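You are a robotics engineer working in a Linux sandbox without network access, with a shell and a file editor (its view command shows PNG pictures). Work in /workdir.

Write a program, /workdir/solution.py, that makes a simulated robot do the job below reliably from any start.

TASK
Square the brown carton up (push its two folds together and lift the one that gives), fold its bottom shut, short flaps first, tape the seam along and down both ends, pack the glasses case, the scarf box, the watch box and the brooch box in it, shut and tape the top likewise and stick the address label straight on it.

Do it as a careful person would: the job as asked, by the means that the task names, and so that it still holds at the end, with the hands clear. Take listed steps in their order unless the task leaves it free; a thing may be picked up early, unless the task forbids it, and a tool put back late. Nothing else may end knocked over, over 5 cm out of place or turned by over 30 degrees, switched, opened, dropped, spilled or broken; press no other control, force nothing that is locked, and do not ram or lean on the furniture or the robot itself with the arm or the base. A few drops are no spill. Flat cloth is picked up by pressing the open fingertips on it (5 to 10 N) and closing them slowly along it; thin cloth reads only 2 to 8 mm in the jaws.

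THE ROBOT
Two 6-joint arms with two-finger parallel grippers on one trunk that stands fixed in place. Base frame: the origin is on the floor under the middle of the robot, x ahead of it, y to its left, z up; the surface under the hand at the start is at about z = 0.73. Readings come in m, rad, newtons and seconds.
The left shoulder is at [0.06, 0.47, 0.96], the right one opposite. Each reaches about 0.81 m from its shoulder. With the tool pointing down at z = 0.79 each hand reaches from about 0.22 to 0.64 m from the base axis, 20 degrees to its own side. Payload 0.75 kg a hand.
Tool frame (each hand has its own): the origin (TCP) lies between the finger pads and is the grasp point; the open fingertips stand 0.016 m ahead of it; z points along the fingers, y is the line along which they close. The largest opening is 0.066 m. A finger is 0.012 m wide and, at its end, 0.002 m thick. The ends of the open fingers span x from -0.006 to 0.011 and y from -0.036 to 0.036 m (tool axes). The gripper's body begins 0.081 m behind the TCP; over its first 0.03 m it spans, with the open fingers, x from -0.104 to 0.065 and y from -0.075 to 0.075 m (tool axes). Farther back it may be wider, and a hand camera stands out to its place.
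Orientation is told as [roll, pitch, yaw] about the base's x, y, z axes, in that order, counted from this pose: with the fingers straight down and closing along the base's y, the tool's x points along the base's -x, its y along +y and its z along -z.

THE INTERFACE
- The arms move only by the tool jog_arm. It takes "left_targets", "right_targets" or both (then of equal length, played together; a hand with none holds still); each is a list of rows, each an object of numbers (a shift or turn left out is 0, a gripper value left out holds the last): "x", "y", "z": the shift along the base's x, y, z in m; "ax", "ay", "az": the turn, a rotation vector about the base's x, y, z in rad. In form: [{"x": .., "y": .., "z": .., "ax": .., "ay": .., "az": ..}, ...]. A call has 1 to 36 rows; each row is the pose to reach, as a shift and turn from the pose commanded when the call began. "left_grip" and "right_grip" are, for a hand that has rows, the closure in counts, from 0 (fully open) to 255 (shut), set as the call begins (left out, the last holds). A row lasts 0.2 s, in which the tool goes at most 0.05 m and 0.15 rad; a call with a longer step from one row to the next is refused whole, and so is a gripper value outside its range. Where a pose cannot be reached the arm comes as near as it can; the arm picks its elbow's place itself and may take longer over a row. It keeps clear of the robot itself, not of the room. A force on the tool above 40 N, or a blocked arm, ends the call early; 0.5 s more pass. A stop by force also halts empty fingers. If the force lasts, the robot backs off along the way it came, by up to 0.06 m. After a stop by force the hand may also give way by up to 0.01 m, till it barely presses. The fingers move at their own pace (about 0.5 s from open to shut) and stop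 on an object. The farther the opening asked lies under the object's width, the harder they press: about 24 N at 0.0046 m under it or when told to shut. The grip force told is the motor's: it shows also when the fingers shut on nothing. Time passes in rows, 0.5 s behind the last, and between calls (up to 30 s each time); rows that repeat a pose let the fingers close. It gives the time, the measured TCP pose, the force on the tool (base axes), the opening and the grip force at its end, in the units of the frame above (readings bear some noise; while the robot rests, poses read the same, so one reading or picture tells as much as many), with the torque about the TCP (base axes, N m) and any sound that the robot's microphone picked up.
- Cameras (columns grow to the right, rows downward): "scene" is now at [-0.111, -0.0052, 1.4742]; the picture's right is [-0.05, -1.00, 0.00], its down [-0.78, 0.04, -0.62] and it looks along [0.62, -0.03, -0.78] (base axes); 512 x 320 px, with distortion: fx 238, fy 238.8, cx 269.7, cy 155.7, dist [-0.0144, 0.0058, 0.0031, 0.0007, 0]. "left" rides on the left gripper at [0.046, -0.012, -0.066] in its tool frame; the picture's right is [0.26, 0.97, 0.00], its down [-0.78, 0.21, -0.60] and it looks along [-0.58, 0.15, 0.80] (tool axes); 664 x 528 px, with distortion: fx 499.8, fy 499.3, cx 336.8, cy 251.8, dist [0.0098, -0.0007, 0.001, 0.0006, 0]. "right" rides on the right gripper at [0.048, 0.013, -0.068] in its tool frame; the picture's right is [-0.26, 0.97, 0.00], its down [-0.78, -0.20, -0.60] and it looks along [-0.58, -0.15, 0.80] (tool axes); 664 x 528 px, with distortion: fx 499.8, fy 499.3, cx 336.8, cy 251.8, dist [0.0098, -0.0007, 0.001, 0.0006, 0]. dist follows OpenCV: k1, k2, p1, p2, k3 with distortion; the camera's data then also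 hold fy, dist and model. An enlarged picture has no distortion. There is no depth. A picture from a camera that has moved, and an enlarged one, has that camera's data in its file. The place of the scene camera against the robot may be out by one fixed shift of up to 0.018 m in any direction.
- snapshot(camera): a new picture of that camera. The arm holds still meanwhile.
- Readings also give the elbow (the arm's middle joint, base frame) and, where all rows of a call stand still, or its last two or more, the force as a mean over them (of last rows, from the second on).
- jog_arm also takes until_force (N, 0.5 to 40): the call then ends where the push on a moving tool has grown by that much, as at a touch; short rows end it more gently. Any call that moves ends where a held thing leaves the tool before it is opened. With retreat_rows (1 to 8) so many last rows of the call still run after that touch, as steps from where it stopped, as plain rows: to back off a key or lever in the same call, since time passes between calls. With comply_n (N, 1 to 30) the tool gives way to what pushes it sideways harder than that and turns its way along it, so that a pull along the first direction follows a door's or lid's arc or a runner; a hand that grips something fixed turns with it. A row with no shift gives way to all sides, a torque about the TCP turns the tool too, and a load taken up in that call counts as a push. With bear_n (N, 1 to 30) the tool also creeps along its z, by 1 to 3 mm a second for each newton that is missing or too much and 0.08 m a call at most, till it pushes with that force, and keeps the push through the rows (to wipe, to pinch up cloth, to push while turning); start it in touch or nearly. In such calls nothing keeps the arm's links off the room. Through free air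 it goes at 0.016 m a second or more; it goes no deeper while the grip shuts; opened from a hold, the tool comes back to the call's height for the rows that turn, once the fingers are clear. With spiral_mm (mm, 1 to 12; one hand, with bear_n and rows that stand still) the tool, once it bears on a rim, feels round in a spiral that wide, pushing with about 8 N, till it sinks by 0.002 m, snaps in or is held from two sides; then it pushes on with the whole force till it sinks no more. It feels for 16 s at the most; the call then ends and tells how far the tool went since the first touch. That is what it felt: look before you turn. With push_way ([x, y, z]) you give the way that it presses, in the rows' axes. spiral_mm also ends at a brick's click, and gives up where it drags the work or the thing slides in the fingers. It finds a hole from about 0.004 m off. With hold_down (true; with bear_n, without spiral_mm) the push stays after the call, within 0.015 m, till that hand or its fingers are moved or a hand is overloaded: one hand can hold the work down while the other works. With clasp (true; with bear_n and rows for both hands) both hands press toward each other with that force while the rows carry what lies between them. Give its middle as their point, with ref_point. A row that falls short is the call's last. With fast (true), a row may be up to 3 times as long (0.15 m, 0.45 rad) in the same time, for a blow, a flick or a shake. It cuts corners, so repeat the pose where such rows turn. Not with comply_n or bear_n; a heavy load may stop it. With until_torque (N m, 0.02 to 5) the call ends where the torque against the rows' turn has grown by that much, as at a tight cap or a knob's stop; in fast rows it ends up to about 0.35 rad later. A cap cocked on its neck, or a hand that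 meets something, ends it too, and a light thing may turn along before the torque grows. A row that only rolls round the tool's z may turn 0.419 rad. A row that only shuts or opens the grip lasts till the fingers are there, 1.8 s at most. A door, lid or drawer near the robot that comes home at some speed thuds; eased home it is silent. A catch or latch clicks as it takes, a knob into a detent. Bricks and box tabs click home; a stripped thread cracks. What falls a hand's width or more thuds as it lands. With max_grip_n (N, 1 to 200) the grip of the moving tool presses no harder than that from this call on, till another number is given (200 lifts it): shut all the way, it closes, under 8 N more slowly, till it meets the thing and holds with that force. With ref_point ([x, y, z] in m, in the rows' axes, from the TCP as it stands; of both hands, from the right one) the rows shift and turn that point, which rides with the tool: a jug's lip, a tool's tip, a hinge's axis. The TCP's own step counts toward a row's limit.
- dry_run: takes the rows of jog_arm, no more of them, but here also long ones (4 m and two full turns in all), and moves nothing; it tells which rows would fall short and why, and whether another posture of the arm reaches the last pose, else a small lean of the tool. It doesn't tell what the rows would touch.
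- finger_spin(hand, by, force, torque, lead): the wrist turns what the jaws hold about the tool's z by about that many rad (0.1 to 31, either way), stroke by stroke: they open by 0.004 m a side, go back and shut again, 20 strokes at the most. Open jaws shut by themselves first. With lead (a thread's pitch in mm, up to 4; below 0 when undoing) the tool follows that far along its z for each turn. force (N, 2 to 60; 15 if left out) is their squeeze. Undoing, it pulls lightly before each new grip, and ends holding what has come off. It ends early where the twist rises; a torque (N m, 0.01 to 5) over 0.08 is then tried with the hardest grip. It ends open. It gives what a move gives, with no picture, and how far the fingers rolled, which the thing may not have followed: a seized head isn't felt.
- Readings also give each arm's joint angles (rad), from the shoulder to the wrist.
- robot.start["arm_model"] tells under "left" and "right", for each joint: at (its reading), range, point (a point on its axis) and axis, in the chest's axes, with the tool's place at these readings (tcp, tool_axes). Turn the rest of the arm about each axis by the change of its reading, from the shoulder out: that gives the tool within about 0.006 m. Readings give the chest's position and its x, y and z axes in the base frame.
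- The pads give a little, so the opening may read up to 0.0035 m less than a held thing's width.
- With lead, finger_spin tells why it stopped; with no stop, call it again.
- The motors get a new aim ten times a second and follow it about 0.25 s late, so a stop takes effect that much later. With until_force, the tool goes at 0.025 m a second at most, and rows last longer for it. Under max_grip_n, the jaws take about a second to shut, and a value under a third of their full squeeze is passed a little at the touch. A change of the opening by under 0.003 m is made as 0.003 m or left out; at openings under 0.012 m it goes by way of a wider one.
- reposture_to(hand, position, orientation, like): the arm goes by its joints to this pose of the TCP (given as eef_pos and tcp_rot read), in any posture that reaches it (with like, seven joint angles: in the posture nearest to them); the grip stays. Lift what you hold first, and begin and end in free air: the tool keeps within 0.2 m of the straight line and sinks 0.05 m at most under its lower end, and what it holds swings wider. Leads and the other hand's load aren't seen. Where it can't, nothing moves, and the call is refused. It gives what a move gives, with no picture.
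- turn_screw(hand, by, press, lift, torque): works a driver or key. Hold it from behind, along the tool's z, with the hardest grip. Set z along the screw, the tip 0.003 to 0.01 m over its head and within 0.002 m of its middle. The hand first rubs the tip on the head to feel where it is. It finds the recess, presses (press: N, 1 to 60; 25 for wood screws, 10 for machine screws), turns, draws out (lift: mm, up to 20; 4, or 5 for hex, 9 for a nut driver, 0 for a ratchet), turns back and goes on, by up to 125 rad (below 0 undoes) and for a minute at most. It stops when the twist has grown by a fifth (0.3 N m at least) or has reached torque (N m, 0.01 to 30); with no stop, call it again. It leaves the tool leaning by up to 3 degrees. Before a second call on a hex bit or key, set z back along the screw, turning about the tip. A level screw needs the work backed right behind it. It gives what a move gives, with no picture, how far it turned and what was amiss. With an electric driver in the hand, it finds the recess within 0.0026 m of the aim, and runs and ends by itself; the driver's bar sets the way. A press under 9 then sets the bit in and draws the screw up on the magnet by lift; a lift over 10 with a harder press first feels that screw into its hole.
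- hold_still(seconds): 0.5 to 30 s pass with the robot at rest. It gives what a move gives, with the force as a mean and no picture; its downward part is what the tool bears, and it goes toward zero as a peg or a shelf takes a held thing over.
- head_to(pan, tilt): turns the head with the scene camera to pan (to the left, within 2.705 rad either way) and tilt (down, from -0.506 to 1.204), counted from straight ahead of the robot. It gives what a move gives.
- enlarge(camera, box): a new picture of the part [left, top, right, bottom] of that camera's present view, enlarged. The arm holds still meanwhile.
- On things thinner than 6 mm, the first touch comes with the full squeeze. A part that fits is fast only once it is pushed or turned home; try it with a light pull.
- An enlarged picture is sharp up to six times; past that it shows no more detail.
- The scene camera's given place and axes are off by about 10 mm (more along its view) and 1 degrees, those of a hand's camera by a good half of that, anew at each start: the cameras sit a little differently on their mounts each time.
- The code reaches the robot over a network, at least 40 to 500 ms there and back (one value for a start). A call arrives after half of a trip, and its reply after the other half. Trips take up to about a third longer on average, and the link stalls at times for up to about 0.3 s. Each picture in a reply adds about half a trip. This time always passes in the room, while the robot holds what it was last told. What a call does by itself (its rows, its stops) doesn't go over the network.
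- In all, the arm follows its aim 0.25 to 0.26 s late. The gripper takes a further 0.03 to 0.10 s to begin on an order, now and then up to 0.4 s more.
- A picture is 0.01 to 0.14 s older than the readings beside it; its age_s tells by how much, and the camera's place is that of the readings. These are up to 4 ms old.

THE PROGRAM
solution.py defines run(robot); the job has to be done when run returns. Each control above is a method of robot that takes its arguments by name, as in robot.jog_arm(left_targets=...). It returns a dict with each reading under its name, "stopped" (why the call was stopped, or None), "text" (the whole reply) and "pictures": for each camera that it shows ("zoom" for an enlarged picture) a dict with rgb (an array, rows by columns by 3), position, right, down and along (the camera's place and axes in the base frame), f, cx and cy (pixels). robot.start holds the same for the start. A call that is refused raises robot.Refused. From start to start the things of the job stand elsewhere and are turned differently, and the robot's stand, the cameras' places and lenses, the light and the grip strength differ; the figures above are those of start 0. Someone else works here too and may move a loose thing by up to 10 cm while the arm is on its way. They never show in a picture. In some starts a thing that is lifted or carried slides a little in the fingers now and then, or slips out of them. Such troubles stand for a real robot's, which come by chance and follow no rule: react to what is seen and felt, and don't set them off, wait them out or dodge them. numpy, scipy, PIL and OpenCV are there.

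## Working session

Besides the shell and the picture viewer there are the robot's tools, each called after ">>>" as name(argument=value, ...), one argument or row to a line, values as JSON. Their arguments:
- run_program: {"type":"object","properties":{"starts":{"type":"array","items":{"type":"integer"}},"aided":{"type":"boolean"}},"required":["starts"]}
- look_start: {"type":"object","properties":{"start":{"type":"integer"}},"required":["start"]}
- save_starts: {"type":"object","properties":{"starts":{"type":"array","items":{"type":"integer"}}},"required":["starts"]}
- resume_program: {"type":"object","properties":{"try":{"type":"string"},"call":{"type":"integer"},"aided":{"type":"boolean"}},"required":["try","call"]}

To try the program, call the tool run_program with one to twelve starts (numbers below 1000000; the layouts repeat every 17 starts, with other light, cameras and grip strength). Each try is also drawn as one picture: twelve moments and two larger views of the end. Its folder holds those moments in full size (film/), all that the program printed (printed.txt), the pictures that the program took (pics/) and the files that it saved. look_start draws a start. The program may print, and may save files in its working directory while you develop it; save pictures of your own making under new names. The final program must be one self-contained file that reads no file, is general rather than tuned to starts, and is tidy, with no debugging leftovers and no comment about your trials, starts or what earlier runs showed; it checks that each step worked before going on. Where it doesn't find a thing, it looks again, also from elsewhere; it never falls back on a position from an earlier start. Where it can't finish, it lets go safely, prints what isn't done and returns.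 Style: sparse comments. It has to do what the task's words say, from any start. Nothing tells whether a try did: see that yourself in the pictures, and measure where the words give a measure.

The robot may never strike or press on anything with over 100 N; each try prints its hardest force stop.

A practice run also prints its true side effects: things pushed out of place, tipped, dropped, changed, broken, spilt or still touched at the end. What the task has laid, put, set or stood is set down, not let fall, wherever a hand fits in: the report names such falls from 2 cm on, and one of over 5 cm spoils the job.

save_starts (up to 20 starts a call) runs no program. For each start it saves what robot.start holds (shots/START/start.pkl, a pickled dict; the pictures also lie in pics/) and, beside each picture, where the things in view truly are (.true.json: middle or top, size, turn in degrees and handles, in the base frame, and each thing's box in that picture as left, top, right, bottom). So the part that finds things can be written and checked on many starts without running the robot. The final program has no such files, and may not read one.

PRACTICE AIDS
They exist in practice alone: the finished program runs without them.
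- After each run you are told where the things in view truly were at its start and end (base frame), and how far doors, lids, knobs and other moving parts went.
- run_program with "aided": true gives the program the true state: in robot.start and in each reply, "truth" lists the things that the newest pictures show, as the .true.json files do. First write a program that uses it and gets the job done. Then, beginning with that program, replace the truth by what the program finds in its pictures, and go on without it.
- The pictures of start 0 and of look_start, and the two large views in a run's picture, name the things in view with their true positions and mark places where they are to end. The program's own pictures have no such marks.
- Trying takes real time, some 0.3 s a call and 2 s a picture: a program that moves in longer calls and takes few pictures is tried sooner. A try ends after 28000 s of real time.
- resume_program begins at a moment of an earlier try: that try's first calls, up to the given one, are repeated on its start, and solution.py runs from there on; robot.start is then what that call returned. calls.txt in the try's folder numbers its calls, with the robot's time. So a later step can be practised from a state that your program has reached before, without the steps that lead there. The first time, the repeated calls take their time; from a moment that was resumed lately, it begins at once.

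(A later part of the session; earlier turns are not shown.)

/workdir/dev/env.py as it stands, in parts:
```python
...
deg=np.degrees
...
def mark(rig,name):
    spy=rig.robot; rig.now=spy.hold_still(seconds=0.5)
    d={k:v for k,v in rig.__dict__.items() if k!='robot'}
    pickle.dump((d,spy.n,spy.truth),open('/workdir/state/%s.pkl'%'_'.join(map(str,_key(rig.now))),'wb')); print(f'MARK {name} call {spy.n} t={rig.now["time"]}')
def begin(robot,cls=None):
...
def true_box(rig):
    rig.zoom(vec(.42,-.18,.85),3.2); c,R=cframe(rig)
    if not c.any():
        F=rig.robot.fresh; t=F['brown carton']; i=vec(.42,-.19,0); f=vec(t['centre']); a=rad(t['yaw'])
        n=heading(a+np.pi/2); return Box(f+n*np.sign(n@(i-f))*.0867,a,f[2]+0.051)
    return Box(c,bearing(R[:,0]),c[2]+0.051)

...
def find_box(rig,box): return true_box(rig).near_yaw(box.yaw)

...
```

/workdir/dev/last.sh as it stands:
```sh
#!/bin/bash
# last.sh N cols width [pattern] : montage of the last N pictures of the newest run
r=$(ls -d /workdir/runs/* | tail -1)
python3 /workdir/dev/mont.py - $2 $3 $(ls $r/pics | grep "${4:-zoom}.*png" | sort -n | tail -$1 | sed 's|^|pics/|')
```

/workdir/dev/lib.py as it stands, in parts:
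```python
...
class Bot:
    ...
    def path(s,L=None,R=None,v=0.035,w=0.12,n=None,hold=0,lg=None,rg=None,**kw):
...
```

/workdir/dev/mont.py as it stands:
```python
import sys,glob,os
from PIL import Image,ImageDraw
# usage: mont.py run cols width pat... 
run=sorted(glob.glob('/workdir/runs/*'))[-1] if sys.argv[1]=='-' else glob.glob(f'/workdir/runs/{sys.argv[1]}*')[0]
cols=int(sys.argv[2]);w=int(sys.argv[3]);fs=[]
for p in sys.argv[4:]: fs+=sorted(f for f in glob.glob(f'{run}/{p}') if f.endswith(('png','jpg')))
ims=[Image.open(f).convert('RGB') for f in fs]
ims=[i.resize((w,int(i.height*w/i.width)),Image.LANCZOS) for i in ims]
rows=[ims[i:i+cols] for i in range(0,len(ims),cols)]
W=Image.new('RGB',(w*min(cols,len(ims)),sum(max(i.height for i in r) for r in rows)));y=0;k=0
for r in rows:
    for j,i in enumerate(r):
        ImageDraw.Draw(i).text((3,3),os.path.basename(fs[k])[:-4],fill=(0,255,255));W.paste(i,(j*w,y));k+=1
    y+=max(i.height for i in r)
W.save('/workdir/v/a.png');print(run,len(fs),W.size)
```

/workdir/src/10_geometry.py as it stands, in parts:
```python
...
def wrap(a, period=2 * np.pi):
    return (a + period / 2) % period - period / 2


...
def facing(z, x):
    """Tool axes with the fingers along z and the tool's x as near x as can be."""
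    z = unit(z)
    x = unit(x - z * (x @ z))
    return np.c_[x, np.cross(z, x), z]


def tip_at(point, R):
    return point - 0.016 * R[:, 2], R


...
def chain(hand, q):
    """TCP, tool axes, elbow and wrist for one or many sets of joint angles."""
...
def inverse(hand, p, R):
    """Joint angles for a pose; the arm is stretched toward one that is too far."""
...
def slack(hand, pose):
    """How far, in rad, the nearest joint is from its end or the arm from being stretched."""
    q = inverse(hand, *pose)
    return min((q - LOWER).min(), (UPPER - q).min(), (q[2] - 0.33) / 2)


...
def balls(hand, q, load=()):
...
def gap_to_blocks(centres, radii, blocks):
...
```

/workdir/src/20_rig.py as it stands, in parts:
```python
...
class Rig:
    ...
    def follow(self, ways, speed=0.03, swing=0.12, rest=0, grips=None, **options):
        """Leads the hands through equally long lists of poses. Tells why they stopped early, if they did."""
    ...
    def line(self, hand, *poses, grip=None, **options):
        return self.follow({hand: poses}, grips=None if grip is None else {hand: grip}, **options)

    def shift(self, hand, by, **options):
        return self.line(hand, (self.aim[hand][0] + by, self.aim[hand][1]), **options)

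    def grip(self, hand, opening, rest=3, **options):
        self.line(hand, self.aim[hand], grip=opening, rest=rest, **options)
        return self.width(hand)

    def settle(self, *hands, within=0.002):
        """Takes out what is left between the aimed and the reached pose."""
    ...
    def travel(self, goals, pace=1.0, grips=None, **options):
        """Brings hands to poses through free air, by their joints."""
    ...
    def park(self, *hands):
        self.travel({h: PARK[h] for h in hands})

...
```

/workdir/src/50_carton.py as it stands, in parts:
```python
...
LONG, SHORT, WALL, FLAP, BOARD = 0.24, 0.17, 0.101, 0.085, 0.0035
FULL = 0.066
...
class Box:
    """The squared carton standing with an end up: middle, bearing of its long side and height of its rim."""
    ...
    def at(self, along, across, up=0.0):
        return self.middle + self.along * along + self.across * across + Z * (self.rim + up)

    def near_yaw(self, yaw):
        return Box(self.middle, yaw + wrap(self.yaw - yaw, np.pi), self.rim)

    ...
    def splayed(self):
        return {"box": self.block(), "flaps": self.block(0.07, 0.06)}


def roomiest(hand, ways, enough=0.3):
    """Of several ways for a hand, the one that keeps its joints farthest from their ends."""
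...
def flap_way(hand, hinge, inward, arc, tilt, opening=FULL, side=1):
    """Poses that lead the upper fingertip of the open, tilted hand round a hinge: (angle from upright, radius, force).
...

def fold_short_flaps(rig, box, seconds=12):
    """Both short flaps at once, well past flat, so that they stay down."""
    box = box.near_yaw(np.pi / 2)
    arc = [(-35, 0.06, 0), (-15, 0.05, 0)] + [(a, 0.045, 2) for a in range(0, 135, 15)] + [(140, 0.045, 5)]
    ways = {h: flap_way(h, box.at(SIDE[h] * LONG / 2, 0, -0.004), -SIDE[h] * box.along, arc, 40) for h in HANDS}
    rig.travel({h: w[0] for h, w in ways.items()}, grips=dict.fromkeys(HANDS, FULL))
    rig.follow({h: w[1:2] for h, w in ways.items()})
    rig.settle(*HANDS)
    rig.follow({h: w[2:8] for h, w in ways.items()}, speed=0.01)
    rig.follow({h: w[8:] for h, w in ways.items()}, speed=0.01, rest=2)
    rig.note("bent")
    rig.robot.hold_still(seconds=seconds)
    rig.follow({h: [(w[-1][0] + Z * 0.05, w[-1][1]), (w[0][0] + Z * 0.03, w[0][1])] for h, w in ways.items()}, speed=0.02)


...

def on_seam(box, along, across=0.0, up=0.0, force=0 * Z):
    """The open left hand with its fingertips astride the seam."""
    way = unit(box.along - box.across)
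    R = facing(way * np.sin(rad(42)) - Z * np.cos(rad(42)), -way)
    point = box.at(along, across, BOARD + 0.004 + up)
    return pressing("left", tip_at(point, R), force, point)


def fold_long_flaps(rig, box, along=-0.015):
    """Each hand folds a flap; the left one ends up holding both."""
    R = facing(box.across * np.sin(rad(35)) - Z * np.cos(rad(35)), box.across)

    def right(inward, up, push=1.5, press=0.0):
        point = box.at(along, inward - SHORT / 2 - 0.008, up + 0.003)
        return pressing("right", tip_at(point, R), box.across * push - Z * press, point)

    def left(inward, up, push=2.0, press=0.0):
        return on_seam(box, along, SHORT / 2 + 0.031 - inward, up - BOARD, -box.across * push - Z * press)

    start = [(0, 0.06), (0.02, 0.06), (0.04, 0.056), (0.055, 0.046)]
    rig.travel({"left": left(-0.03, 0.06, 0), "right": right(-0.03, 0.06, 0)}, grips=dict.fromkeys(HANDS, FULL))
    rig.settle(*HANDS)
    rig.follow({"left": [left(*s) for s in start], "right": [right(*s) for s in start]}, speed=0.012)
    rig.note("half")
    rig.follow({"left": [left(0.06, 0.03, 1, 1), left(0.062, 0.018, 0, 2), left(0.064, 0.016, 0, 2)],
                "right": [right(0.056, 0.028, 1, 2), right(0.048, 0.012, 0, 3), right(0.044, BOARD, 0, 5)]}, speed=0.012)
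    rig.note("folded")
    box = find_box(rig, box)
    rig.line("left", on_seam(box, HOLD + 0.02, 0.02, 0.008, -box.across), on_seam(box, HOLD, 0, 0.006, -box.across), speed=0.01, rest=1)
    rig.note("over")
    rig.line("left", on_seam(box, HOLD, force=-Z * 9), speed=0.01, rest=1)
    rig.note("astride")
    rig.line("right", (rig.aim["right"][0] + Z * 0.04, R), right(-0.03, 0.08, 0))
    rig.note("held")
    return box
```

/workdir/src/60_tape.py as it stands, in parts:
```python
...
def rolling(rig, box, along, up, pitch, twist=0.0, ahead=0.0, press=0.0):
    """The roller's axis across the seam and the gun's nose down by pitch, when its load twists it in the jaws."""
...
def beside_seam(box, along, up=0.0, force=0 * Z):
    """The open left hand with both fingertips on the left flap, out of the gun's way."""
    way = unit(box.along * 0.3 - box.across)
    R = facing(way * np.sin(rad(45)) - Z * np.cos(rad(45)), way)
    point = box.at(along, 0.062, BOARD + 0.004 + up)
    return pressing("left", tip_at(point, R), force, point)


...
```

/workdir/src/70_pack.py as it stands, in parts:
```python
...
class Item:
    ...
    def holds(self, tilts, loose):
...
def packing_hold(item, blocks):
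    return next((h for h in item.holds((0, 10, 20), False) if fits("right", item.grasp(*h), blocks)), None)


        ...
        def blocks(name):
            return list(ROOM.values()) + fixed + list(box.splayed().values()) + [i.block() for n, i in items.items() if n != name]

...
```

>>> resume_program(
  try="051_start1",
  call=201,
  aided=true,
)

```text
start 1: the program ran to its end; ended at 802 s after 159 calls; force stops 0; side effects: none; picture: runs/053_start1/film.png
truly, at the start (base frame, m): brown carton middle [0.437, -0.145, 0.732], turned -90.0 degrees; glasses case middle [0.403, 0.105, 0.748], turned -89.0 degrees; brown carton inside top [0.392, -0.145, 0.818], turned -90.0 degrees; scarf box middle [0.487, 0.105, 0.745], turned -92.0 degrees; watch box middle [0.303, 0.233, 0.75], turned -132.0 degrees; brooch box middle [0.282, 0.145, 0.744], turned -100.0 degrees; address label middle [0.6, 0.115, 0.805], turned -90.0 degrees; brown carton back bottom flap middle [0.343, -0.315, 0.742], turned to 0.0 degrees (shut 90.0, open 0.0); brown carton back wall middle [0.437, -0.315, 0.742], turned to 178.0 degrees (shut 90.0, open 0.0); brown carton front bottom flap middle [0.343, -0.145, 0.732], turned to 0.0 degrees (shut 90.0, open 0.0); brown carton left bottom flap middle [0.347, -0.11, 0.739], turned to 0.0 degrees (shut 90.0, open 0.0); brown carton left wall middle [0.437, -0.11, 0.739], turned to 2.0 degrees (shut 90.0, open 0.0); brown carton back top flap middle [0.531, -0.315, 0.742], turned to 0.0 degrees (shut 90.0, open 0.0); brown carton front top flap middle [0.531, -0.145, 0.732], turned to 0.0 degrees (shut 90.0, open 0.0); brown carton left top flap middle [0.527, -0.11, 0.739], turned to 0.0 degrees (shut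 90.0, open 0.0); red tape gun middle [0.451, -0.566, 0.759], turned 10.0 degrees
truly, at the end (base frame, m): brown carton middle [0.417, -0.275, 0.782], turned 171.0 degrees; glasses case middle [0.407, -0.147, 0.755], turned 171.0 degrees; brown carton inside top [0.43, -0.189, 0.738], turned 171.0 degrees; scarf box middle [0.383, -0.223, 0.752], turned 170.0 degrees; watch box middle [0.503, -0.242, 0.757], turned -7.0 degrees; brooch box middle [0.519, -0.172, 0.751], turned 171.0 degrees; address label middle [0.6, 0.115, 0.805], turned -90.0 degrees; brown carton front top flap middle [0.412, -0.306, 0.862], turned to -47.2 degrees (shut 90.0, open 0.0); brown carton right top flap middle [0.313, -0.172, 0.872], turned to 0.2 degrees (shut 90.0, open 0.0); brown carton left top flap middle [0.554, -0.208, 0.872], turned to -1.3 degrees (shut 90.0, open 0.0); brown carton back top flap middle [0.453, -0.078, 0.867], turned to -39.0 degrees (shut 90.0, open 0.0); brown carton back wall middle [0.449, -0.104, 0.782], turned to 87.9 degrees (shut 90.0, open 0.0); brown carton right wall middle [0.312, -0.171, 0.782], turned to 92.1 degrees (shut 90.0, open 0.0); brown carton left wall middle [0.553, -0.208, 0.782], turned to 92.1 degrees (shut 90.0, open 0.0); brown carton front bottom flap middle [0.423, -0.232, 0.732], turned to 90.1 degrees (shut 90.0, open 0.0); brown carton right bottom flap middle [0.355, -0.18, 0.736], turned to 89.9 degrees (shut 90.0, open 0.0)
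truly, parts that move: brown carton back bottom flap turns from 90 (shut) to 0 (open) degrees: 0 at the start, 0 to 90.2 on the way, 90.2 at the end; brown carton back wall turns from 90 (shut) to 0 (open) degrees: 178 at the start, 87.9 to 178 on the way, 87.9 at the end; brown carton front bottom flap turns from 90 (shut) to 0 (open) degrees: 0 at the start, 0 to 90.1 on the way, 90.1 at the end; brown carton left bottom flap turns from 90 (shut) to 0 (open) degrees: 0 at the start, 0 to 89.9 on the way, 89.9 at the end; brown carton left wall turns from 90 (shut) to 0 (open) degrees: 2 at the start, 2 to 92.1 on the way, 92.1 at the end; brown carton back top flap turns from 90 (shut) to 0 (open) degrees: 0 at the start, -39 to 0 on the way, -39 at the end; brown carton front top flap turns from 90 (shut) to 0 (open) degrees: 0 at the start, -47.3 to 0 on the way, -47.2 at the end; brown carton left top flap turns from 90 (shut) to 0 (open) degrees: 0 at the start, -1.3 to 0 on the way, -1.3 at the end
 0.]
[296] touch r p=[0.363 0.058 0.768] e=[0 2 3] er=[ 0 -0 0] F=[-1 -1 1] w=0.0658
[298] gripped r p=[0.363 0.057 0.754] e=[-0 1 -2] er=[-0 0 0] F=[2 4 4] w=0.051
    glass [0.405, -0.152, 0.755] 172.0 0;    scarf [0.365, 0.056, 0.815] 46.0 0;    watch [0.303, 0.233, 0.75] -132.0 0;    brooc [0.519, -0.171, 0.751] 171.0 0;
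[300] lifted r p=[0.362 0.056 0.823] e=[-1 0 -3] er=[-0 0 0] F=[ 0 0 -3] w=0.051
    glass [0.405, -0.152, 0.755] 172.0 0;    scarf [0.384, -0.219, 0.761] 170.0 12;    watch [0.303, 0.233, 0.75] -132.0 0;    brooc [0.519, -0.171, 0.751] 171.0 0;
[308] in r p=[ 0.387 -0.215 0.77 ] e=[-1 -1 -2] er=[ 0 0 -1] F=[0 1 1] w=0.051
    glass [0.407, -0.146, 0.755] 171.0 0;    scarf [0.384, -0.222, 0.752] 170.0 0;    watch [0.303, 0.233, 0.75] -132.0 0;    brooc [0.519, -0.171, 0.751] 171.0 0;
[310] released r p=[ 0.388 -0.216 0.77 ] e=[-0 -2 -2] er=[ 0 0 -1] F=[-0 0 1] w=0.061
relay watch box left [0. 0. 0. 0. 0.] [0.365 0.06  0.73 ] 45.0
[316] touch l p=[0.303 0.233 0.776] e=[-0 -0 -0] er=[ 0 0 -0] F=[-0 -1 2] w=0.066
[318] gripped l p=[0.301 0.233 0.764] e=[-2 0 -2] er=[-0 0 0] F=[-2 1 4] w=0.0538
    glass [0.407, -0.146, 0.755] 171.0 0;    scarf [0.384, -0.222, 0.752] 170.0 0;    watch [0.304, 0.233, 0.82] -132.0 0;    brooc [0.519, -0.171, 0.751] 171.0 0;
[320] lifted l p=[0.302 0.233 0.834] e=[-1 0 -2] er=[0 0 0] F=[-1 1 -4] w=0.0538
pack watch box [ 0. 10.  0.  0.  0.]
[339] touch r p=[0.369 0.058 0.779] e=[2 2 3] er=[ 1 -1 -1] F=[1 2 2] w=0.066
[341] gripped r p=[0.368 0.058 0.764] e=[ 1 2 -2] er=[ 0 -1 -0] F=[3 3 1] w=0.0538
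    glass [0.407, -0.146, 0.755] 171.0 0;    scarf [0.384, -0.222, 0.752] 170.0 0;    watch [0.368, 0.056, 0.822] 45.0 0;    brooc [0.519, -0.171, 0.751] 171.0 0;
[343] lifted r p=[0.366 0.057 0.834] e=[-1 1 -1] er=[ 0 -0 0] F=[ 0 1 -5] w=0.0538
    glass [0.407, -0.146, 0.755] 171.0 0;    scarf [0.384, -0.222, 0.752] 170.0 0;    watch [0.5, -0.237, 0.775] -6.0 15;    brooc [0.519, -0.171, 0.751] 171.0 0;
[352] in r p=[ 0.495 -0.231 0.787] e=[ 2 -0 0] er=[0 0 0] F=[1 1 0] w=0.0538
    glass [0.407, -0.146, 0.755] 171.0 0;    scarf [0.383, -0.222, 0.752] 170.0 0;    watch [0.503, -0.241, 0.757] -7.0 0;    brooc [0.519, -0.171, 0.751] 171.0 0;
[354] released r p=[ 0.494 -0.232 0.786] e=[ 1 -1 -1] er=[-0 0 0] F=[1 1 1] w=0.0628
    glass [0.407, -0.147, 0.755] 171.0 0;    scarf [0.383, -0.223, 0.752] 170.0 0;    watch [0.503, -0.242, 0.757] -7.0 0;    brooc [0.519, -0.172, 0.751] 171.0 0;
MARK packed call 360 t=801.4
```

```bash
cd /workdir; dev/last.sh 4 2 600 "\(zoom\|right\)"; awk 'NR>201{print $1,$2,$4}' runs/053*/calls.txt | head -60 | tr '\n' ';'
```

```text
/workdir/runs/053_start1 4 (1200, 852)
202 446.3 enlarge;203 446.8 enlarge;204 448.3 jog_arm;205 455.5 jog_arm;206 457.0 jog_arm;207 458.2 jog_arm;208 459.5 jog_arm;209 460.8 jog_arm;210 462.3 jog_arm;211 463.5 jog_arm;212 467.2 jog_arm;213 469.1 jog_arm;214 469.4 enlarge;215 470.0 enlarge;216 478.3 jog_arm;217 485.0 jog_arm;218 486.3 jog_arm;219 489.6 jog_arm;220 490.8 jog_arm;221 493.3 jog_arm;222 493.7 enlarge;223 495.7 jog_arm;224 496.1 enlarge;225 499.7 jog_arm;226 504.8 jog_arm;227 506.2 jog_arm;228 506.6 enlarge;229 510.9 jog_arm;230 512.4 jog_arm;231 513.6 jog_arm;232 514.9 jog_arm;233 516.2 jog_arm;234 517.7 jog_arm;235 519.0 jog_arm;236 522.8 jog_arm;237 524.7 jog_arm;238 525.0 enlarge;239 532.6 jog_arm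;240 536.2 jog_arm;241 537.9 jog_arm;242 539.2 jog_arm;243 540.4 jog_arm;244 541.7 jog_arm;245 543.0 jog_arm;246 544.6 jog_arm;247 546.4 jog_arm;248 551.3 jog_arm;249 551.7 enlarge;250 553.1 jog_arm;251 558.4 jog_arm;252 562.2 jog_arm;253 563.6 jog_arm;254 564.9 jog_arm;255 566.2 jog_arm;256 567.6 jog_arm;257 568.9 jog_arm;258 572.8 jog_arm;259 574.7 jog_arm;260 575.0 enlarge;261 575.6 enlarge;
```

View /workdir/v/a.png

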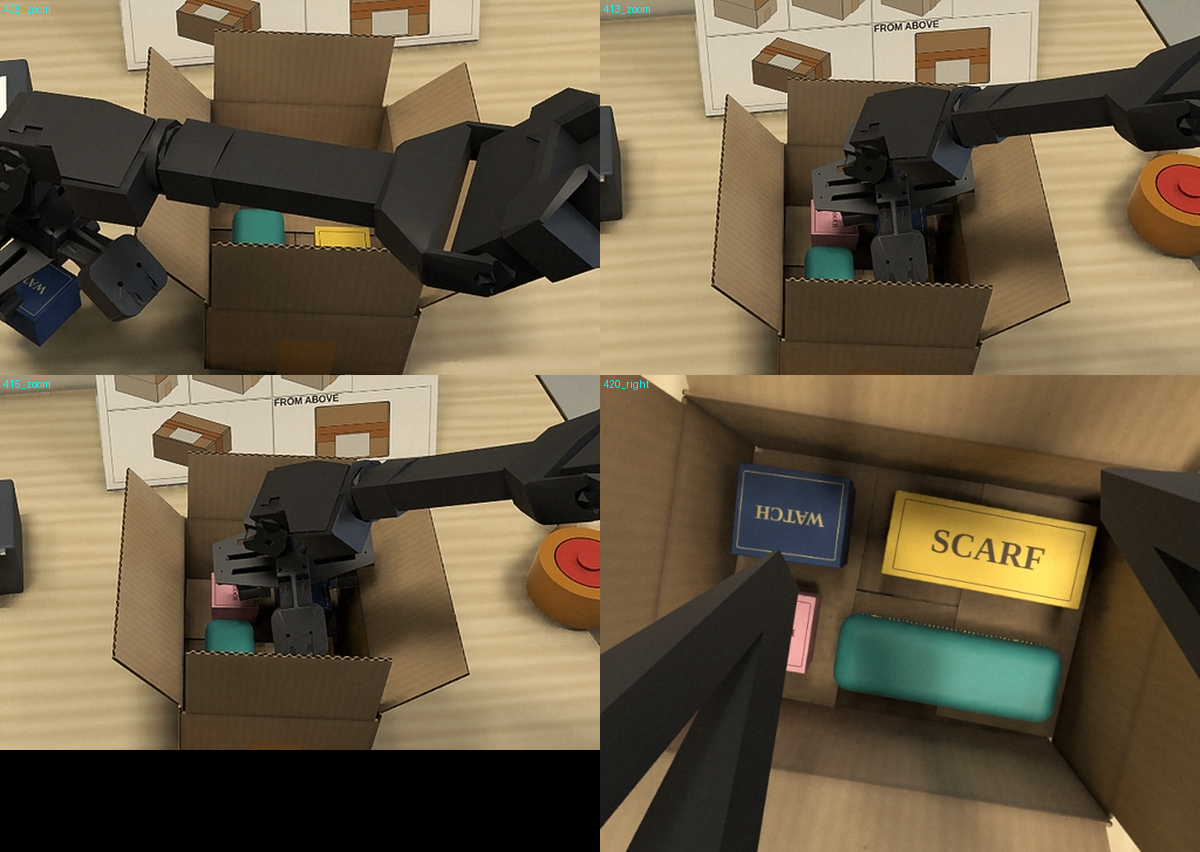

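```bash
cd /workdir && cat > dev/t4.py <<'EOF'
import sys; sys.path.insert(0,'/workdir/dev')
from env import *
class R_: pass
rig=R_(); axes=ry(-GUN_DROOP)@DOWN@rz(np.pi); rig.gun=(axes.T@-GUN_GRIP,axes.T)
E=LONG/2+BOARD+ROLLER; T=BOARD+ROLLER
K=[(0.16,0.05,90),(E+.025,.03,90),(E+.025,-.05,90),(E,-.05,90,2,-3.5),(E,T+.002,90,2,-1,-1),(E-.025,T,88,2,-1,4),(.03,T,80,2,-1,4),(-.03,T,60,2,-1,4),(-.1,T,35,2,-1,4),(-E-.012,T,30,3),(-E,-.04,30,-1,4,1),(-E,-.04,50,-2,4,1),(-E-.04,-.04,50),(-E-.05,.06,50)]
load=[np.c_[rig.gun[0]+GUN_BALLS[:,:3]@rig.gun[1].T,GUN_BALLS[:,3]]]
room=[ROOM[k] for k in('platform','right base','mast')]
for rim in (.917,.833):
  print('rim',rim)
  for yaw in (-40,-32,-24,-16,-8,0):
    row=[]
    for x in (.38,.41,.44):
      for y in (-.17,-.21,-.25):
        box=Box((x,y),rad(yaw),rim); P=[rolling(rig,box,*k) for k in K]
        s=[slack('right',p) for p in P]; g=min(gap_to_blocks(*balls('right',inverse('right',*p),load),room)[0] for p in P)
        l=min(slack('left',on_seam(box,HOLD,force=-Z*9)),slack('left',beside_seam(box,0,force=-Z*9)),slack('left',on_seam(box,-.015,.04,.03)))
        row.append(f'{min(s):5.2f}@{np.argmin(s):<2d}{l:5.2f} {g*100:2.0f}')
    print(yaw,'|'.join(row))
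EOF
python3 dev/t4.py; python3 dev/t2.py "[(.41,-.21,-20)]" | cut -c1-150
```

```text
rim 0.917
-40  0.43@13-0.06 -7| 0.49@0 -0.07 -7| 0.49@0 -0.07 -7| 0.40@0 -0.06 -4| 0.41@0 -0.07 -4| 0.42@0 -0.07 -4| 0.30@0 -0.07 -1| 0.32@0 -0.07 -1| 0.33@0 -0.07 -1
-32  0.39@0  0.06 -9| 0.41@0 -0.06 -9| 0.41@0 -0.07 -9| 0.29@0 -0.06 -6| 0.31@0 -0.07 -6| 0.32@0 -0.07 -6| 0.16@0 -0.06 -3| 0.19@0 -0.07 -3| 0.20@0 -0.07 -3
-24  0.29@0  0.25 -10| 0.31@0 -0.06 -10| 0.32@0 -0.07 -9| 0.15@0  0.12 -7| 0.18@0 -0.06 -7| 0.20@0 -0.07 -7|-0.07@0 -0.06 -4|-0.07@0 -0.07 -4|-0.07@0 -0.07 -4
-16  0.14@0  0.35 -10| 0.19@0  0.17 -7| 0.21@0 -0.07 -6|-0.07@0  0.27 -7|-0.07@0 -0.00 -7|-0.07@0 -0.07 -3|-0.07@1  0.14 -4|-0.07@1 -0.07 -4|-0.07@1 -0.07 -3
-8 -0.07@0  0.32 -6|-0.07@0  0.08 -5| 0.02@0 -0.07 -5|-0.07@1  0.27 -5|-0.07@1 -0.06 -3|-0.07@0 -0.07 -2|-0.07@1  0.20 -3|-0.07@0 -0.07 -1|-0.07@1 -0.07  1
0 -0.07@1  0.25 -5|-0.07@1 -0.06 -5|-0.07@1 -0.07 -2|-0.07@2  0.20 -2|-0.07@0 -0.07 -2|-0.07@0 -0.07 -2|-0.07@1  0.11  1|-0.07@1 -0.07  1|-0.07@1 -0.07  1
rim 0.833
-40  0.37@6 -0.13 -7| 0.39@6 -0.13 -7| 0.43@6 -0.13 -7| 0.39@6 -0.13 -4| 0.41@6 -0.13 -4| 0.43@7 -0.13 -4| 0.41@6 -0.13 -1| 0.43@7 -0.13 -1| 0.37@7 -0.13 -1
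-32  0.42@6  0.09 -9| 0.42@7 -0.13 -9| 0.38@7 -0.13 -9| 0.40@7 -0.13 -6| 0.35@7 -0.13 -6| 0.30@7 -0.13 -6| 0.35@7 -0.13 -3| 0.29@7 -0.13 -3| 0.25@7 -0.13 -3
-24  0.32@7  0.24 -10| 0.29@7  0.04 -10| 0.27@7 -0.13 -9| 0.27@7  0.13 -7| 0.23@7 -0.13 -7| 0.21@7 -0.13 -7| 0.23@7 -0.13 -4| 0.20@7 -0.13 -4| 0.19@7 -0.13 -4
-16  0.21@7  0.33 -10| 0.21@7  0.19 -7| 0.24@7 -0.13 -6| 0.19@7  0.25 -7| 0.19@7  0.07 -7| 0.23@7 -0.13 -3| 0.06@0  0.15 -4| 0.13@0 -0.13 -4| 0.16@0 -0.13 -3
-8  0.19@7  0.32 -6| 0.24@7  0.12 -5| 0.32@0 -0.12 -5| 0.07@0  0.27 -5| 0.14@0  0.04 -3| 0.18@0 -0.13 -2|-0.07@0  0.21 -3|-0.07@1 -0.12 -1|-0.07@1 -0.13  1
0  0.09@0  0.23 -5| 0.17@0 -0.02 -5| 0.19@10-0.12 -2|-0.07@0  0.21 -2|-0.07@0 -0.12 -2|-0.07@0 -0.12 -2|-0.07@2  0.14  1|-0.07@0 -0.12  1|-0.08@11-0.13 -1
BOX (0.41, -0.21, -20)
0 g:l0(0.36,0.06) b:l0(0.36,0.06) s:l-40(0, 0, -13)(0.36,0.06) w:l0(0.36,0.06) 0.3s
1 b g:l0(0.36,0.06) s:l0(0, 0, 13)(0.36,0.06) w:l0(0.36,0.06) 0.2s
2 w:l0(0.36,0.06) g:l0(0.36,0.06) s:l0(0, -12, -13)(0.36,0.06) b:l0(0.36,0.06) 0.3s
3 w:l0(0.36,0.06) g:l0(0.36,0.06) b:l0(0.36,0.06) s:l0(0, 0, 13)(0.36,0.06) 0.3s
4 w:l20(0.34,0.02) g:l0(0.36,0.06) s:l0(0.36,0.06) b:l0(0.36,0.06) 0.3s
5 w:l0(0.36,0.06) g:l0(0.36,0.06) b:l0(0.36,0.06) s:l0(0, 0, 13)(0.36,0.06) 0.3s
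6 w:l0(0.36,0.06) g:l0(0.36,0.06) b:l0(0.36,0.06) s:l-40(0.04, 12, -13)(0.36,0.06) 0.4s
7 FAIL ['glasses case', 'scarf box', 'watch box', 'brooch box'] 1.4s
8 w:l0(0.36,0.06) g:l0(0.36,0.06) b:l0(0.36,0.06) s:l30(-0.04, 0, 0)(0.36,0.06) 0.3s
9 w g:l0(0.36,0.06) b:l0(0.36,0.06) s:l-20(0.36,0.06) 0.2s
10 g:l0(0.36,0.06) w:l0(0.36,0.06) s:l0(0.36,0.06) b:l0(0.36,0.06) 0.3s
11 w b:l0(0.36,0.06) g:l0(0.36,0.06) s:l0(-0.04, 0, 0)(0.36,0.06) 0.2s
12 b g:l0(0.36,0.06) s:l10(0, 0, 7)(0.36,0.06) w:l0(0.36,0.06) 0.2s
13 w:l0(0.36,0.06) g:l10(0.36,0.06) s:l20(0.02, 0, 13)(0.36,0.06) b:l0(0.36,0.06) 0.3s
14 w g:l0(0.36,0.06) s:l0(0.36,0.06) b:l0(0.36,0.06) 0.2s
15 b:l0(0.36,0.06) g:l0(0.36,0.06) w:l0(0.36,0.06) s:l10(-0.02, 0, -13)(0.36,0.06) 0.3s
16 w:l0(0.36,0.06) b:l0(0.36,0.06) s:l-40(0.04, 12, -7)(0.36,0.06) g:l0(0.36,0.06) 0.4s
```

```bash
cd /workdir && python3 - <<'EOF'
s=open('src/50_carton.py').read()
a=s.index('def fold_short_flaps('); b=s.index('def on_seam(')
new='''def fold_short_flaps(rig, box, depth, tilts):
    """Both short flaps at once, well past flat, so that they stay down."""
    box = box.near_yaw(rad(130))
    arc = [(-35, 0.06, 0), (-15, 0.05, 0)] + [(a, 0.045, 2) for a in range(0, depth - 4, 15)] + [(depth, 0.045, 5)]
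    ways = {h: flap_way(h, box.at(SIDE[h] * LONG / 2, 0, -0.004), -SIDE[h] * box.along, arc, t) for h, t in zip(HANDS, tilts)}
    rig.travel({h: w[0] for h, w in ways.items()}, grips=dict.fromkeys(HANDS, FULL))
    rig.follow({h: w[1:2] for h, w in ways.items()})
    rig.settle(*HANDS)
    rig.follow({h: w[2:] for h, w in ways.items()}, speed=0.01, rest=2)
    rig.note("bent")
    rig.robot.hold_still(seconds=10)
    rig.follow({h: [(w[-1][0] + Z * 0.05, w[-1][1]), (w[0][0] + Z * 0.03, w[0][1])] for h, w in ways.items()}, speed=0.02)


def slide(rig, box, target, flap):
    """Pinches an upright flap, given by the way from the middle to it, and slides the carton to the target."""
    angle = wrap(target.yaw - box.yaw)
    stages = [Box(box.middle + (target.middle - box.middle) * t, box.yaw + angle * t, box.rim) for t in np.linspace(0, 1, 10)]
    along, across = flap
    way = roomiest("right", [[(b.at(along * (LONG + BOARD) / 2, across * (SHORT + BOARD) / 2, FLAP - 0.022),
                               facing(-Z, sign * (b.across if along else b.along))) for b in stages] for sign in (1, -1)])
    rig.go("right", (way[0][0] + Z * 0.06, way[0][1]), grip=0.05)
    rig.line("right", way[0], speed=0.02)
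    rig.settle("right")
    rig.grip("right", 0, max_grip_n=200)
    rig.note("pinched")
    rig.line("right", *[(p + Z * 0.003, R) for p, R in way], speed=0.012, swing=0.08)
    rig.settle("right")
    rig.note("swung")
    rig.grip("right", 0.04)
    rig.shift("right", Z * 0.06)


'''
s=s[:a]+new+s[b:]
a=s.index('    start = [(0, 0.06)'); b=s.index('    rig.note("half")')
new='''    def wedge(up):
        return tip_at(box.at(0, 0.005, up), facing(box.across * np.sin(rad(22)) - Z * np.cos(rad(22)), -box.across))

    start = [(0, 0.062), (0.02, 0.062), (0.04, 0.056), (0.055, 0.046)]
    rig.travel({"left": left(-0.03 - splay, 0.06, 0), "right": wedge(0.1)}, grips=dict.fromkeys(HANDS, FULL))
    rig.line("right", wedge(0.04), speed=0.02)
    rig.settle(*HANDS)
    rig.line("right", wedge(-0.028), speed=0.01, rest=1)
    rig.note("wedged")
    rig.line("left", *[left(*s) for s in start], speed=0.012, rest=1)
    rig.note("left half")
    rig.line("right", wedge(0.0), (wedge(0.11)[0] - box.across * 0.04, wedge(0)[1]), speed=0.02)
    rig.note("wedge out")
    rig.go("right", right(-0.03 - splay, 0.06, 0))
    box = find_box(rig, box)
    rig.line("right", *[right(*s) for s in start], speed=0.012)
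'''
s=s[:a]+new+s[b:]
s=s.replace("def fold_long_flaps(rig, box, along=-0.015):","def fold_long_flaps(rig, box, splay, along=-0.025):")
open('src/50_carton.py','w').write(s)
s=open('src/70_pack.py').read()
s=s.replace("""    return next((h for h in item.holds((0, 10, 20), False) if""","""    holds = item.holds((0, 10, 20), False)[::1 if item.length > 0.1 else -1]
    return next((h for h in holds if""")
open('src/70_pack.py','w').write(s)
EOF
cat > dev/step.py <<'EOF'
from env import *
def run(robot):
    rig=begin(robot); rig.verbose=1
    rig.park('right')
    box=true_box(rig).near_yaw(0)
    slide(rig,box,Box((.40,-.18),rad(-16),box.rim),(-1,0))
    box=find_box(rig,box); print(box.middle,deg(box.yaw)); rig.blocks.update(box.splayed())
    fold_short_flaps(rig,box,124,(40,18))
    rig.note('shorts')
    mark(rig,'top shorts')
    box=find_box(rig,box); rig.blocks.update(box.splayed())
    box=fold_long_flaps(rig,box,.06)
    mark(rig,'top held')
EOF
```

```text
(no output)
```

>>> resume_program(
  try="053_start1",
  call=360,
  aided=true,
)

```text
start 1: the program ran to its end; ended at 845 s after 21 calls; force stops 0; side effects: carton left top is still touched; carton right top is still touched; picture: runs/054_start1/film.png
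truly, at the start (base frame, m): brown carton middle [0.437, -0.145, 0.732], turned -90.0 degrees; glasses case middle [0.403, 0.105, 0.748], turned -89.0 degrees; brown carton inside top [0.392, -0.145, 0.818], turned -90.0 degrees; scarf box middle [0.487, 0.105, 0.745], turned -92.0 degrees; watch box middle [0.303, 0.233, 0.75], turned -132.0 degrees; brooch box middle [0.282, 0.145, 0.744], turned -100.0 degrees; address label middle [0.6, 0.115, 0.805], turned -90.0 degrees; brown carton back bottom flap middle [0.343, -0.315, 0.742], turned to 0.0 degrees (shut 90.0, open 0.0); brown carton back wall middle [0.437, -0.315, 0.742], turned to 178.0 degrees (shut 90.0, open 0.0); brown carton front bottom flap middle [0.343, -0.145, 0.732], turned to 0.0 degrees (shut 90.0, open 0.0); brown carton left bottom flap middle [0.347, -0.11, 0.739], turned to 0.0 degrees (shut 90.0, open 0.0); brown carton left wall middle [0.437, -0.11, 0.739], turned to 2.0 degrees (shut 90.0, open 0.0); brown carton back top flap middle [0.531, -0.315, 0.742], turned to 0.0 degrees (shut 90.0, open 0.0); brown carton front top flap middle [0.531, -0.145, 0.732], turned to 0.0 degrees (shut 90.0, open 0.0); brown carton left top flap middle [0.527, -0.11, 0.739], turned to 0.0 degrees (shut 90.0, open 0.0); red tape gun middle [0.451, -0.566, 0.759], turned 10.0 degrees
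truly, at the end (base frame, m): brown carton middle [0.373, -0.255, 0.782], turned 167.0 degrees; glasses case middle [0.373, -0.126, 0.755], turned 167.0 degrees; brown carton inside top [0.392, -0.17, 0.738], turned 167.0 degrees; scarf box middle [0.344, -0.201, 0.752], turned 166.0 degrees; watch box middle [0.463, -0.228, 0.757], turned -11.0 degrees; brooch box middle [0.484, -0.159, 0.751], turned 167.0 degrees; address label middle [0.6, 0.115, 0.805], turned -90.0 degrees; brown carton left wall middle [0.514, -0.198, 0.782], turned to 92.1 degrees (shut 90.0, open 0.0); brown carton left top flap middle [0.481, -0.189, 0.804], turned to 126.1 degrees (shut 90.0, open 0.0); brown carton right top flap middle [0.318, -0.155, 0.831], turned to 87.8 degrees (shut 90.0, open 0.0); brown carton right wall middle [0.277, -0.144, 0.782], turned to 92.1 degrees (shut 90.0, open 0.0); brown carton left bottom flap middle [0.473, -0.186, 0.736], turned to 89.8 degrees (shut 90.0, open 0.0); brown carton front bottom flap middle [0.383, -0.213, 0.732], turned to 90.1 degrees (shut 90.0, open 0.0); brown carton back bottom flap middle [0.408, -0.129, 0.732], turned to 90.1 degrees (shut 90.0, open 0.0); brown carton back wall middle [0.418, -0.087, 0.782], turned to 87.9 degrees (shut 90.0, open 0.0); brown carton front top flap middle [0.366, -0.286, 0.862], turned to -47.1 degrees (shut 90.0, open 0.0)
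truly, parts that move: brown carton back bottom flap turns from 90 (shut) to 0 (open) degrees: 0 at the start, 0 to 90.2 on the way, 90.1 at the end; brown carton back wall turns from 90 (shut) to 0 (open) degrees: 178 at the start, 87.9 to 178 on the way, 87.9 at the end; brown carton front bottom flap turns from 90 (shut) to 0 (open) degrees: 0 at the start, 0 to 90.1 on the way, 90.1 at the end; brown carton left bottom flap turns from 90 (shut) to 0 (open) degrees: 0 at the start, 0 to 89.9 on the way, 89.8 at the end; brown carton left wall turns from 90 (shut) to 0 (open) degrees: 2 at the start, 2 to 92.1 on the way, 92.1 at the end; brown carton back top flap turns from 90 (shut) to 0 (open) degrees: 0 at the start, -39 to 0 on the way, -38.8 at the end; brown carton front top flap turns from 90 (shut) to 0 (open) degrees: 0 at the start, -47.3 to 0 on the way, -47.1 at the end; brown carton left top flap turns from 90 (shut) to 0 (open) degrees: 0 at the start, -1.3 to 126.1 on the way, 126.1 at the end
resumed, mismatch 0.3
pinched: c=[ 0.433 -0.189  0.782] long=[ 0.99 -0.16  0.  ] up=[-0. -0.  1.] wall 92 B 90 ? 90 90 T -1 0 -47 -39
[367] l p=[0.317 0.501 1.021] e=[-3 1 1] er=[ 0 -0 0] F=[ 0 -0 0] w=0.0626
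[367] r p=[ 0.311 -0.17  0.895] e=[ 1 0 -1] er=[-0 -0 -1] F=[2 2 6] w=0.0026
swung: c=[ 0.402 -0.176  0.784] long=[ 0.97 -0.25 -0.01] up=[ 0.01 -0.01  1.  ] wall 92 B 90 ? 90 90 T -1 -1 -47 -39
[371] l p=[0.317 0.501 1.021] e=[-3 1 1] er=[ 0 -0 0] F=[ 0 0 -1] w=0.0626
[371] r p=[ 0.283 -0.146 0.898] e=[-0 0 -1] er=[-0 0 -0] F=[ 0 0 -5] w=0.0024
[ 0.403 -0.175  0.   ] -14.475849455816425
   [381]>> left hand out of reach, approached as far as the arm can: row 18 (row 18: the arm would meet the robot's body; short by 0.01 m and 0.017 rad)
FAILED out of reach
```

```bash
cd /workdir && dev/last.sh 12 4 400
```

```text
/workdir/runs/054_start1 4 (1600, 250)
```

View /workdir/v/a.png

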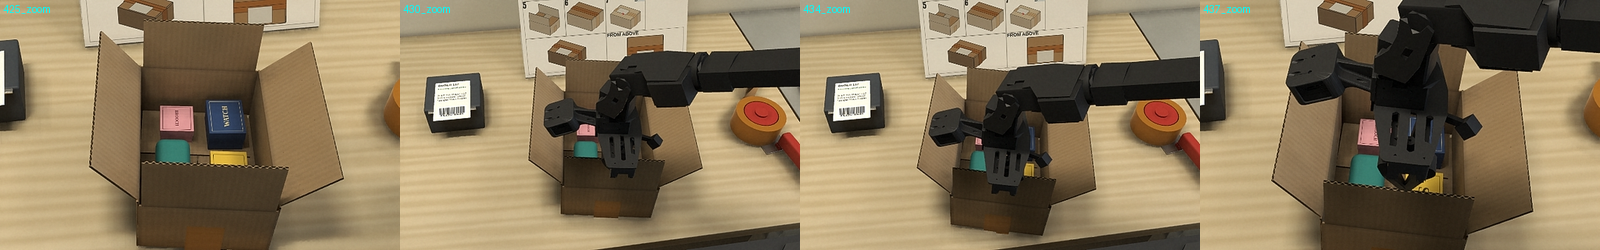

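```bash
cd /workdir && ls runs | tail -2 && tail -8 runs/054_start1/calls.txt && cat > dev/t5.py <<'EOF'
import sys; sys.path.insert(0,'/workdir/dev')
from env import *
box=Box((.403,-.175),rad(-14.5),.833).near_yaw(rad(130))
arc=[(-35,.06,0),(-15,.05,0)]+[(a,.045,2) for a in range(0,120,15)]+[(124,.045,5)]
for t in (40,30,20,10):
    w=flap_way('left',box.at(LONG/2,0,-.004),-box.along,arc,t)
    print(t,'slack',[round(slack('left',p),2) for p in w[::2]])
    for p in (w[0],w[8],w[-1]):
        q=inverse('left',*p); c,r=balls('left',q); k=np.argmin(c[0,:,2]-r+ (c[0,:,0]-r>.17)*1)
        print('    tcp',p[0],'wrist',chain('left',q)[3],'elbow',chain('left',q)[2],'gap platform %.3f'%gap_to_blocks(c,r,[ROOM['platform']])[0])
EOF
python3 dev/t5.py
```

```text
053_start1
054_start1
374 825.1 s enlarge
375 834.1 s jog_arm
376 835.2 s jog_arm
377 836.2 s jog_arm
378 837.5 s jog_arm
379 838.8 s jog_arm
380 840.0 s jog_arm
381 844.5 s jog_arm
40 slack [np.float64(0.27), np.float64(0.21), np.float64(0.16), np.float64(0.08), np.float64(0.02), np.float64(-0.0)]
    tcp [ 0.215 -0.129  0.867] wrist [ 0.09  -0.097  1.02 ] elbow [0.075 0.194 1.091] gap platform -0.006
    tcp [ 0.292 -0.148  0.816] wrist [ 0.17  -0.118  0.971] elbow [0.115 0.174 1.014] gap platform -0.004
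    tcp [ 0.266 -0.149  0.78 ] wrist [ 0.15  -0.118  0.94 ] elbow [0.106 0.171 1.006] gap platform -0.030
30 slack [np.float64(0.14), np.float64(0.16), np.float64(0.09), np.float64(-0.01), np.float64(-0.09), np.float64(-0.03)]
    tcp [ 0.215 -0.123  0.873] wrist [ 0.118 -0.098  1.046] elbow [0.088 0.196 1.094] gap platform 0.006
    tcp [ 0.292 -0.142  0.823] wrist [ 0.198 -0.119  0.998] elbow [0.13  0.173 0.98 ] gap platform 0.019
    tcp [ 0.266 -0.143  0.788] wrist [ 0.178 -0.12   0.966] elbow [0.12  0.172 0.996] gap platform -0.020
20 slack [np.float64(0.09), np.float64(-0.07), np.float64(-0.07), np.float64(-0.07), np.float64(-0.07), np.float64(-0.11)]
    tcp [ 0.214 -0.129  0.88 ] wrist [ 0.148 -0.112  1.067] elbow [0.103 0.185 1.061] gap platform 0.013
    tcp [ 0.285 -0.127  0.828] wrist [ 0.221 -0.111  1.017] elbow [0.141 0.177 0.989] gap platform 0.037
    tcp [ 0.26  -0.133  0.795] wrist [ 0.203 -0.118  0.986] elbow [0.132 0.173 0.975] gap platform 0.000
10 slack [np.float64(-0.07), np.float64(-0.07), np.float64(-0.07), np.float64(-0.07), np.float64(-0.07), np.float64(-0.08)]
    tcp [ 0.213 -0.12   0.884] wrist [ 0.179 -0.112  1.081] elbow [0.12  0.176 1.021] gap platform 0.017
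    tcp [ 0.28  -0.109  0.832] wrist [ 0.248 -0.102  1.03 ] elbow [0.155 0.181 0.996] gap platform 0.042
    tcp [ 0.256 -0.115  0.802] wrist [ 0.231 -0.11   1.   ] elbow [0.146 0.177 0.981] gap platform 0.015
```

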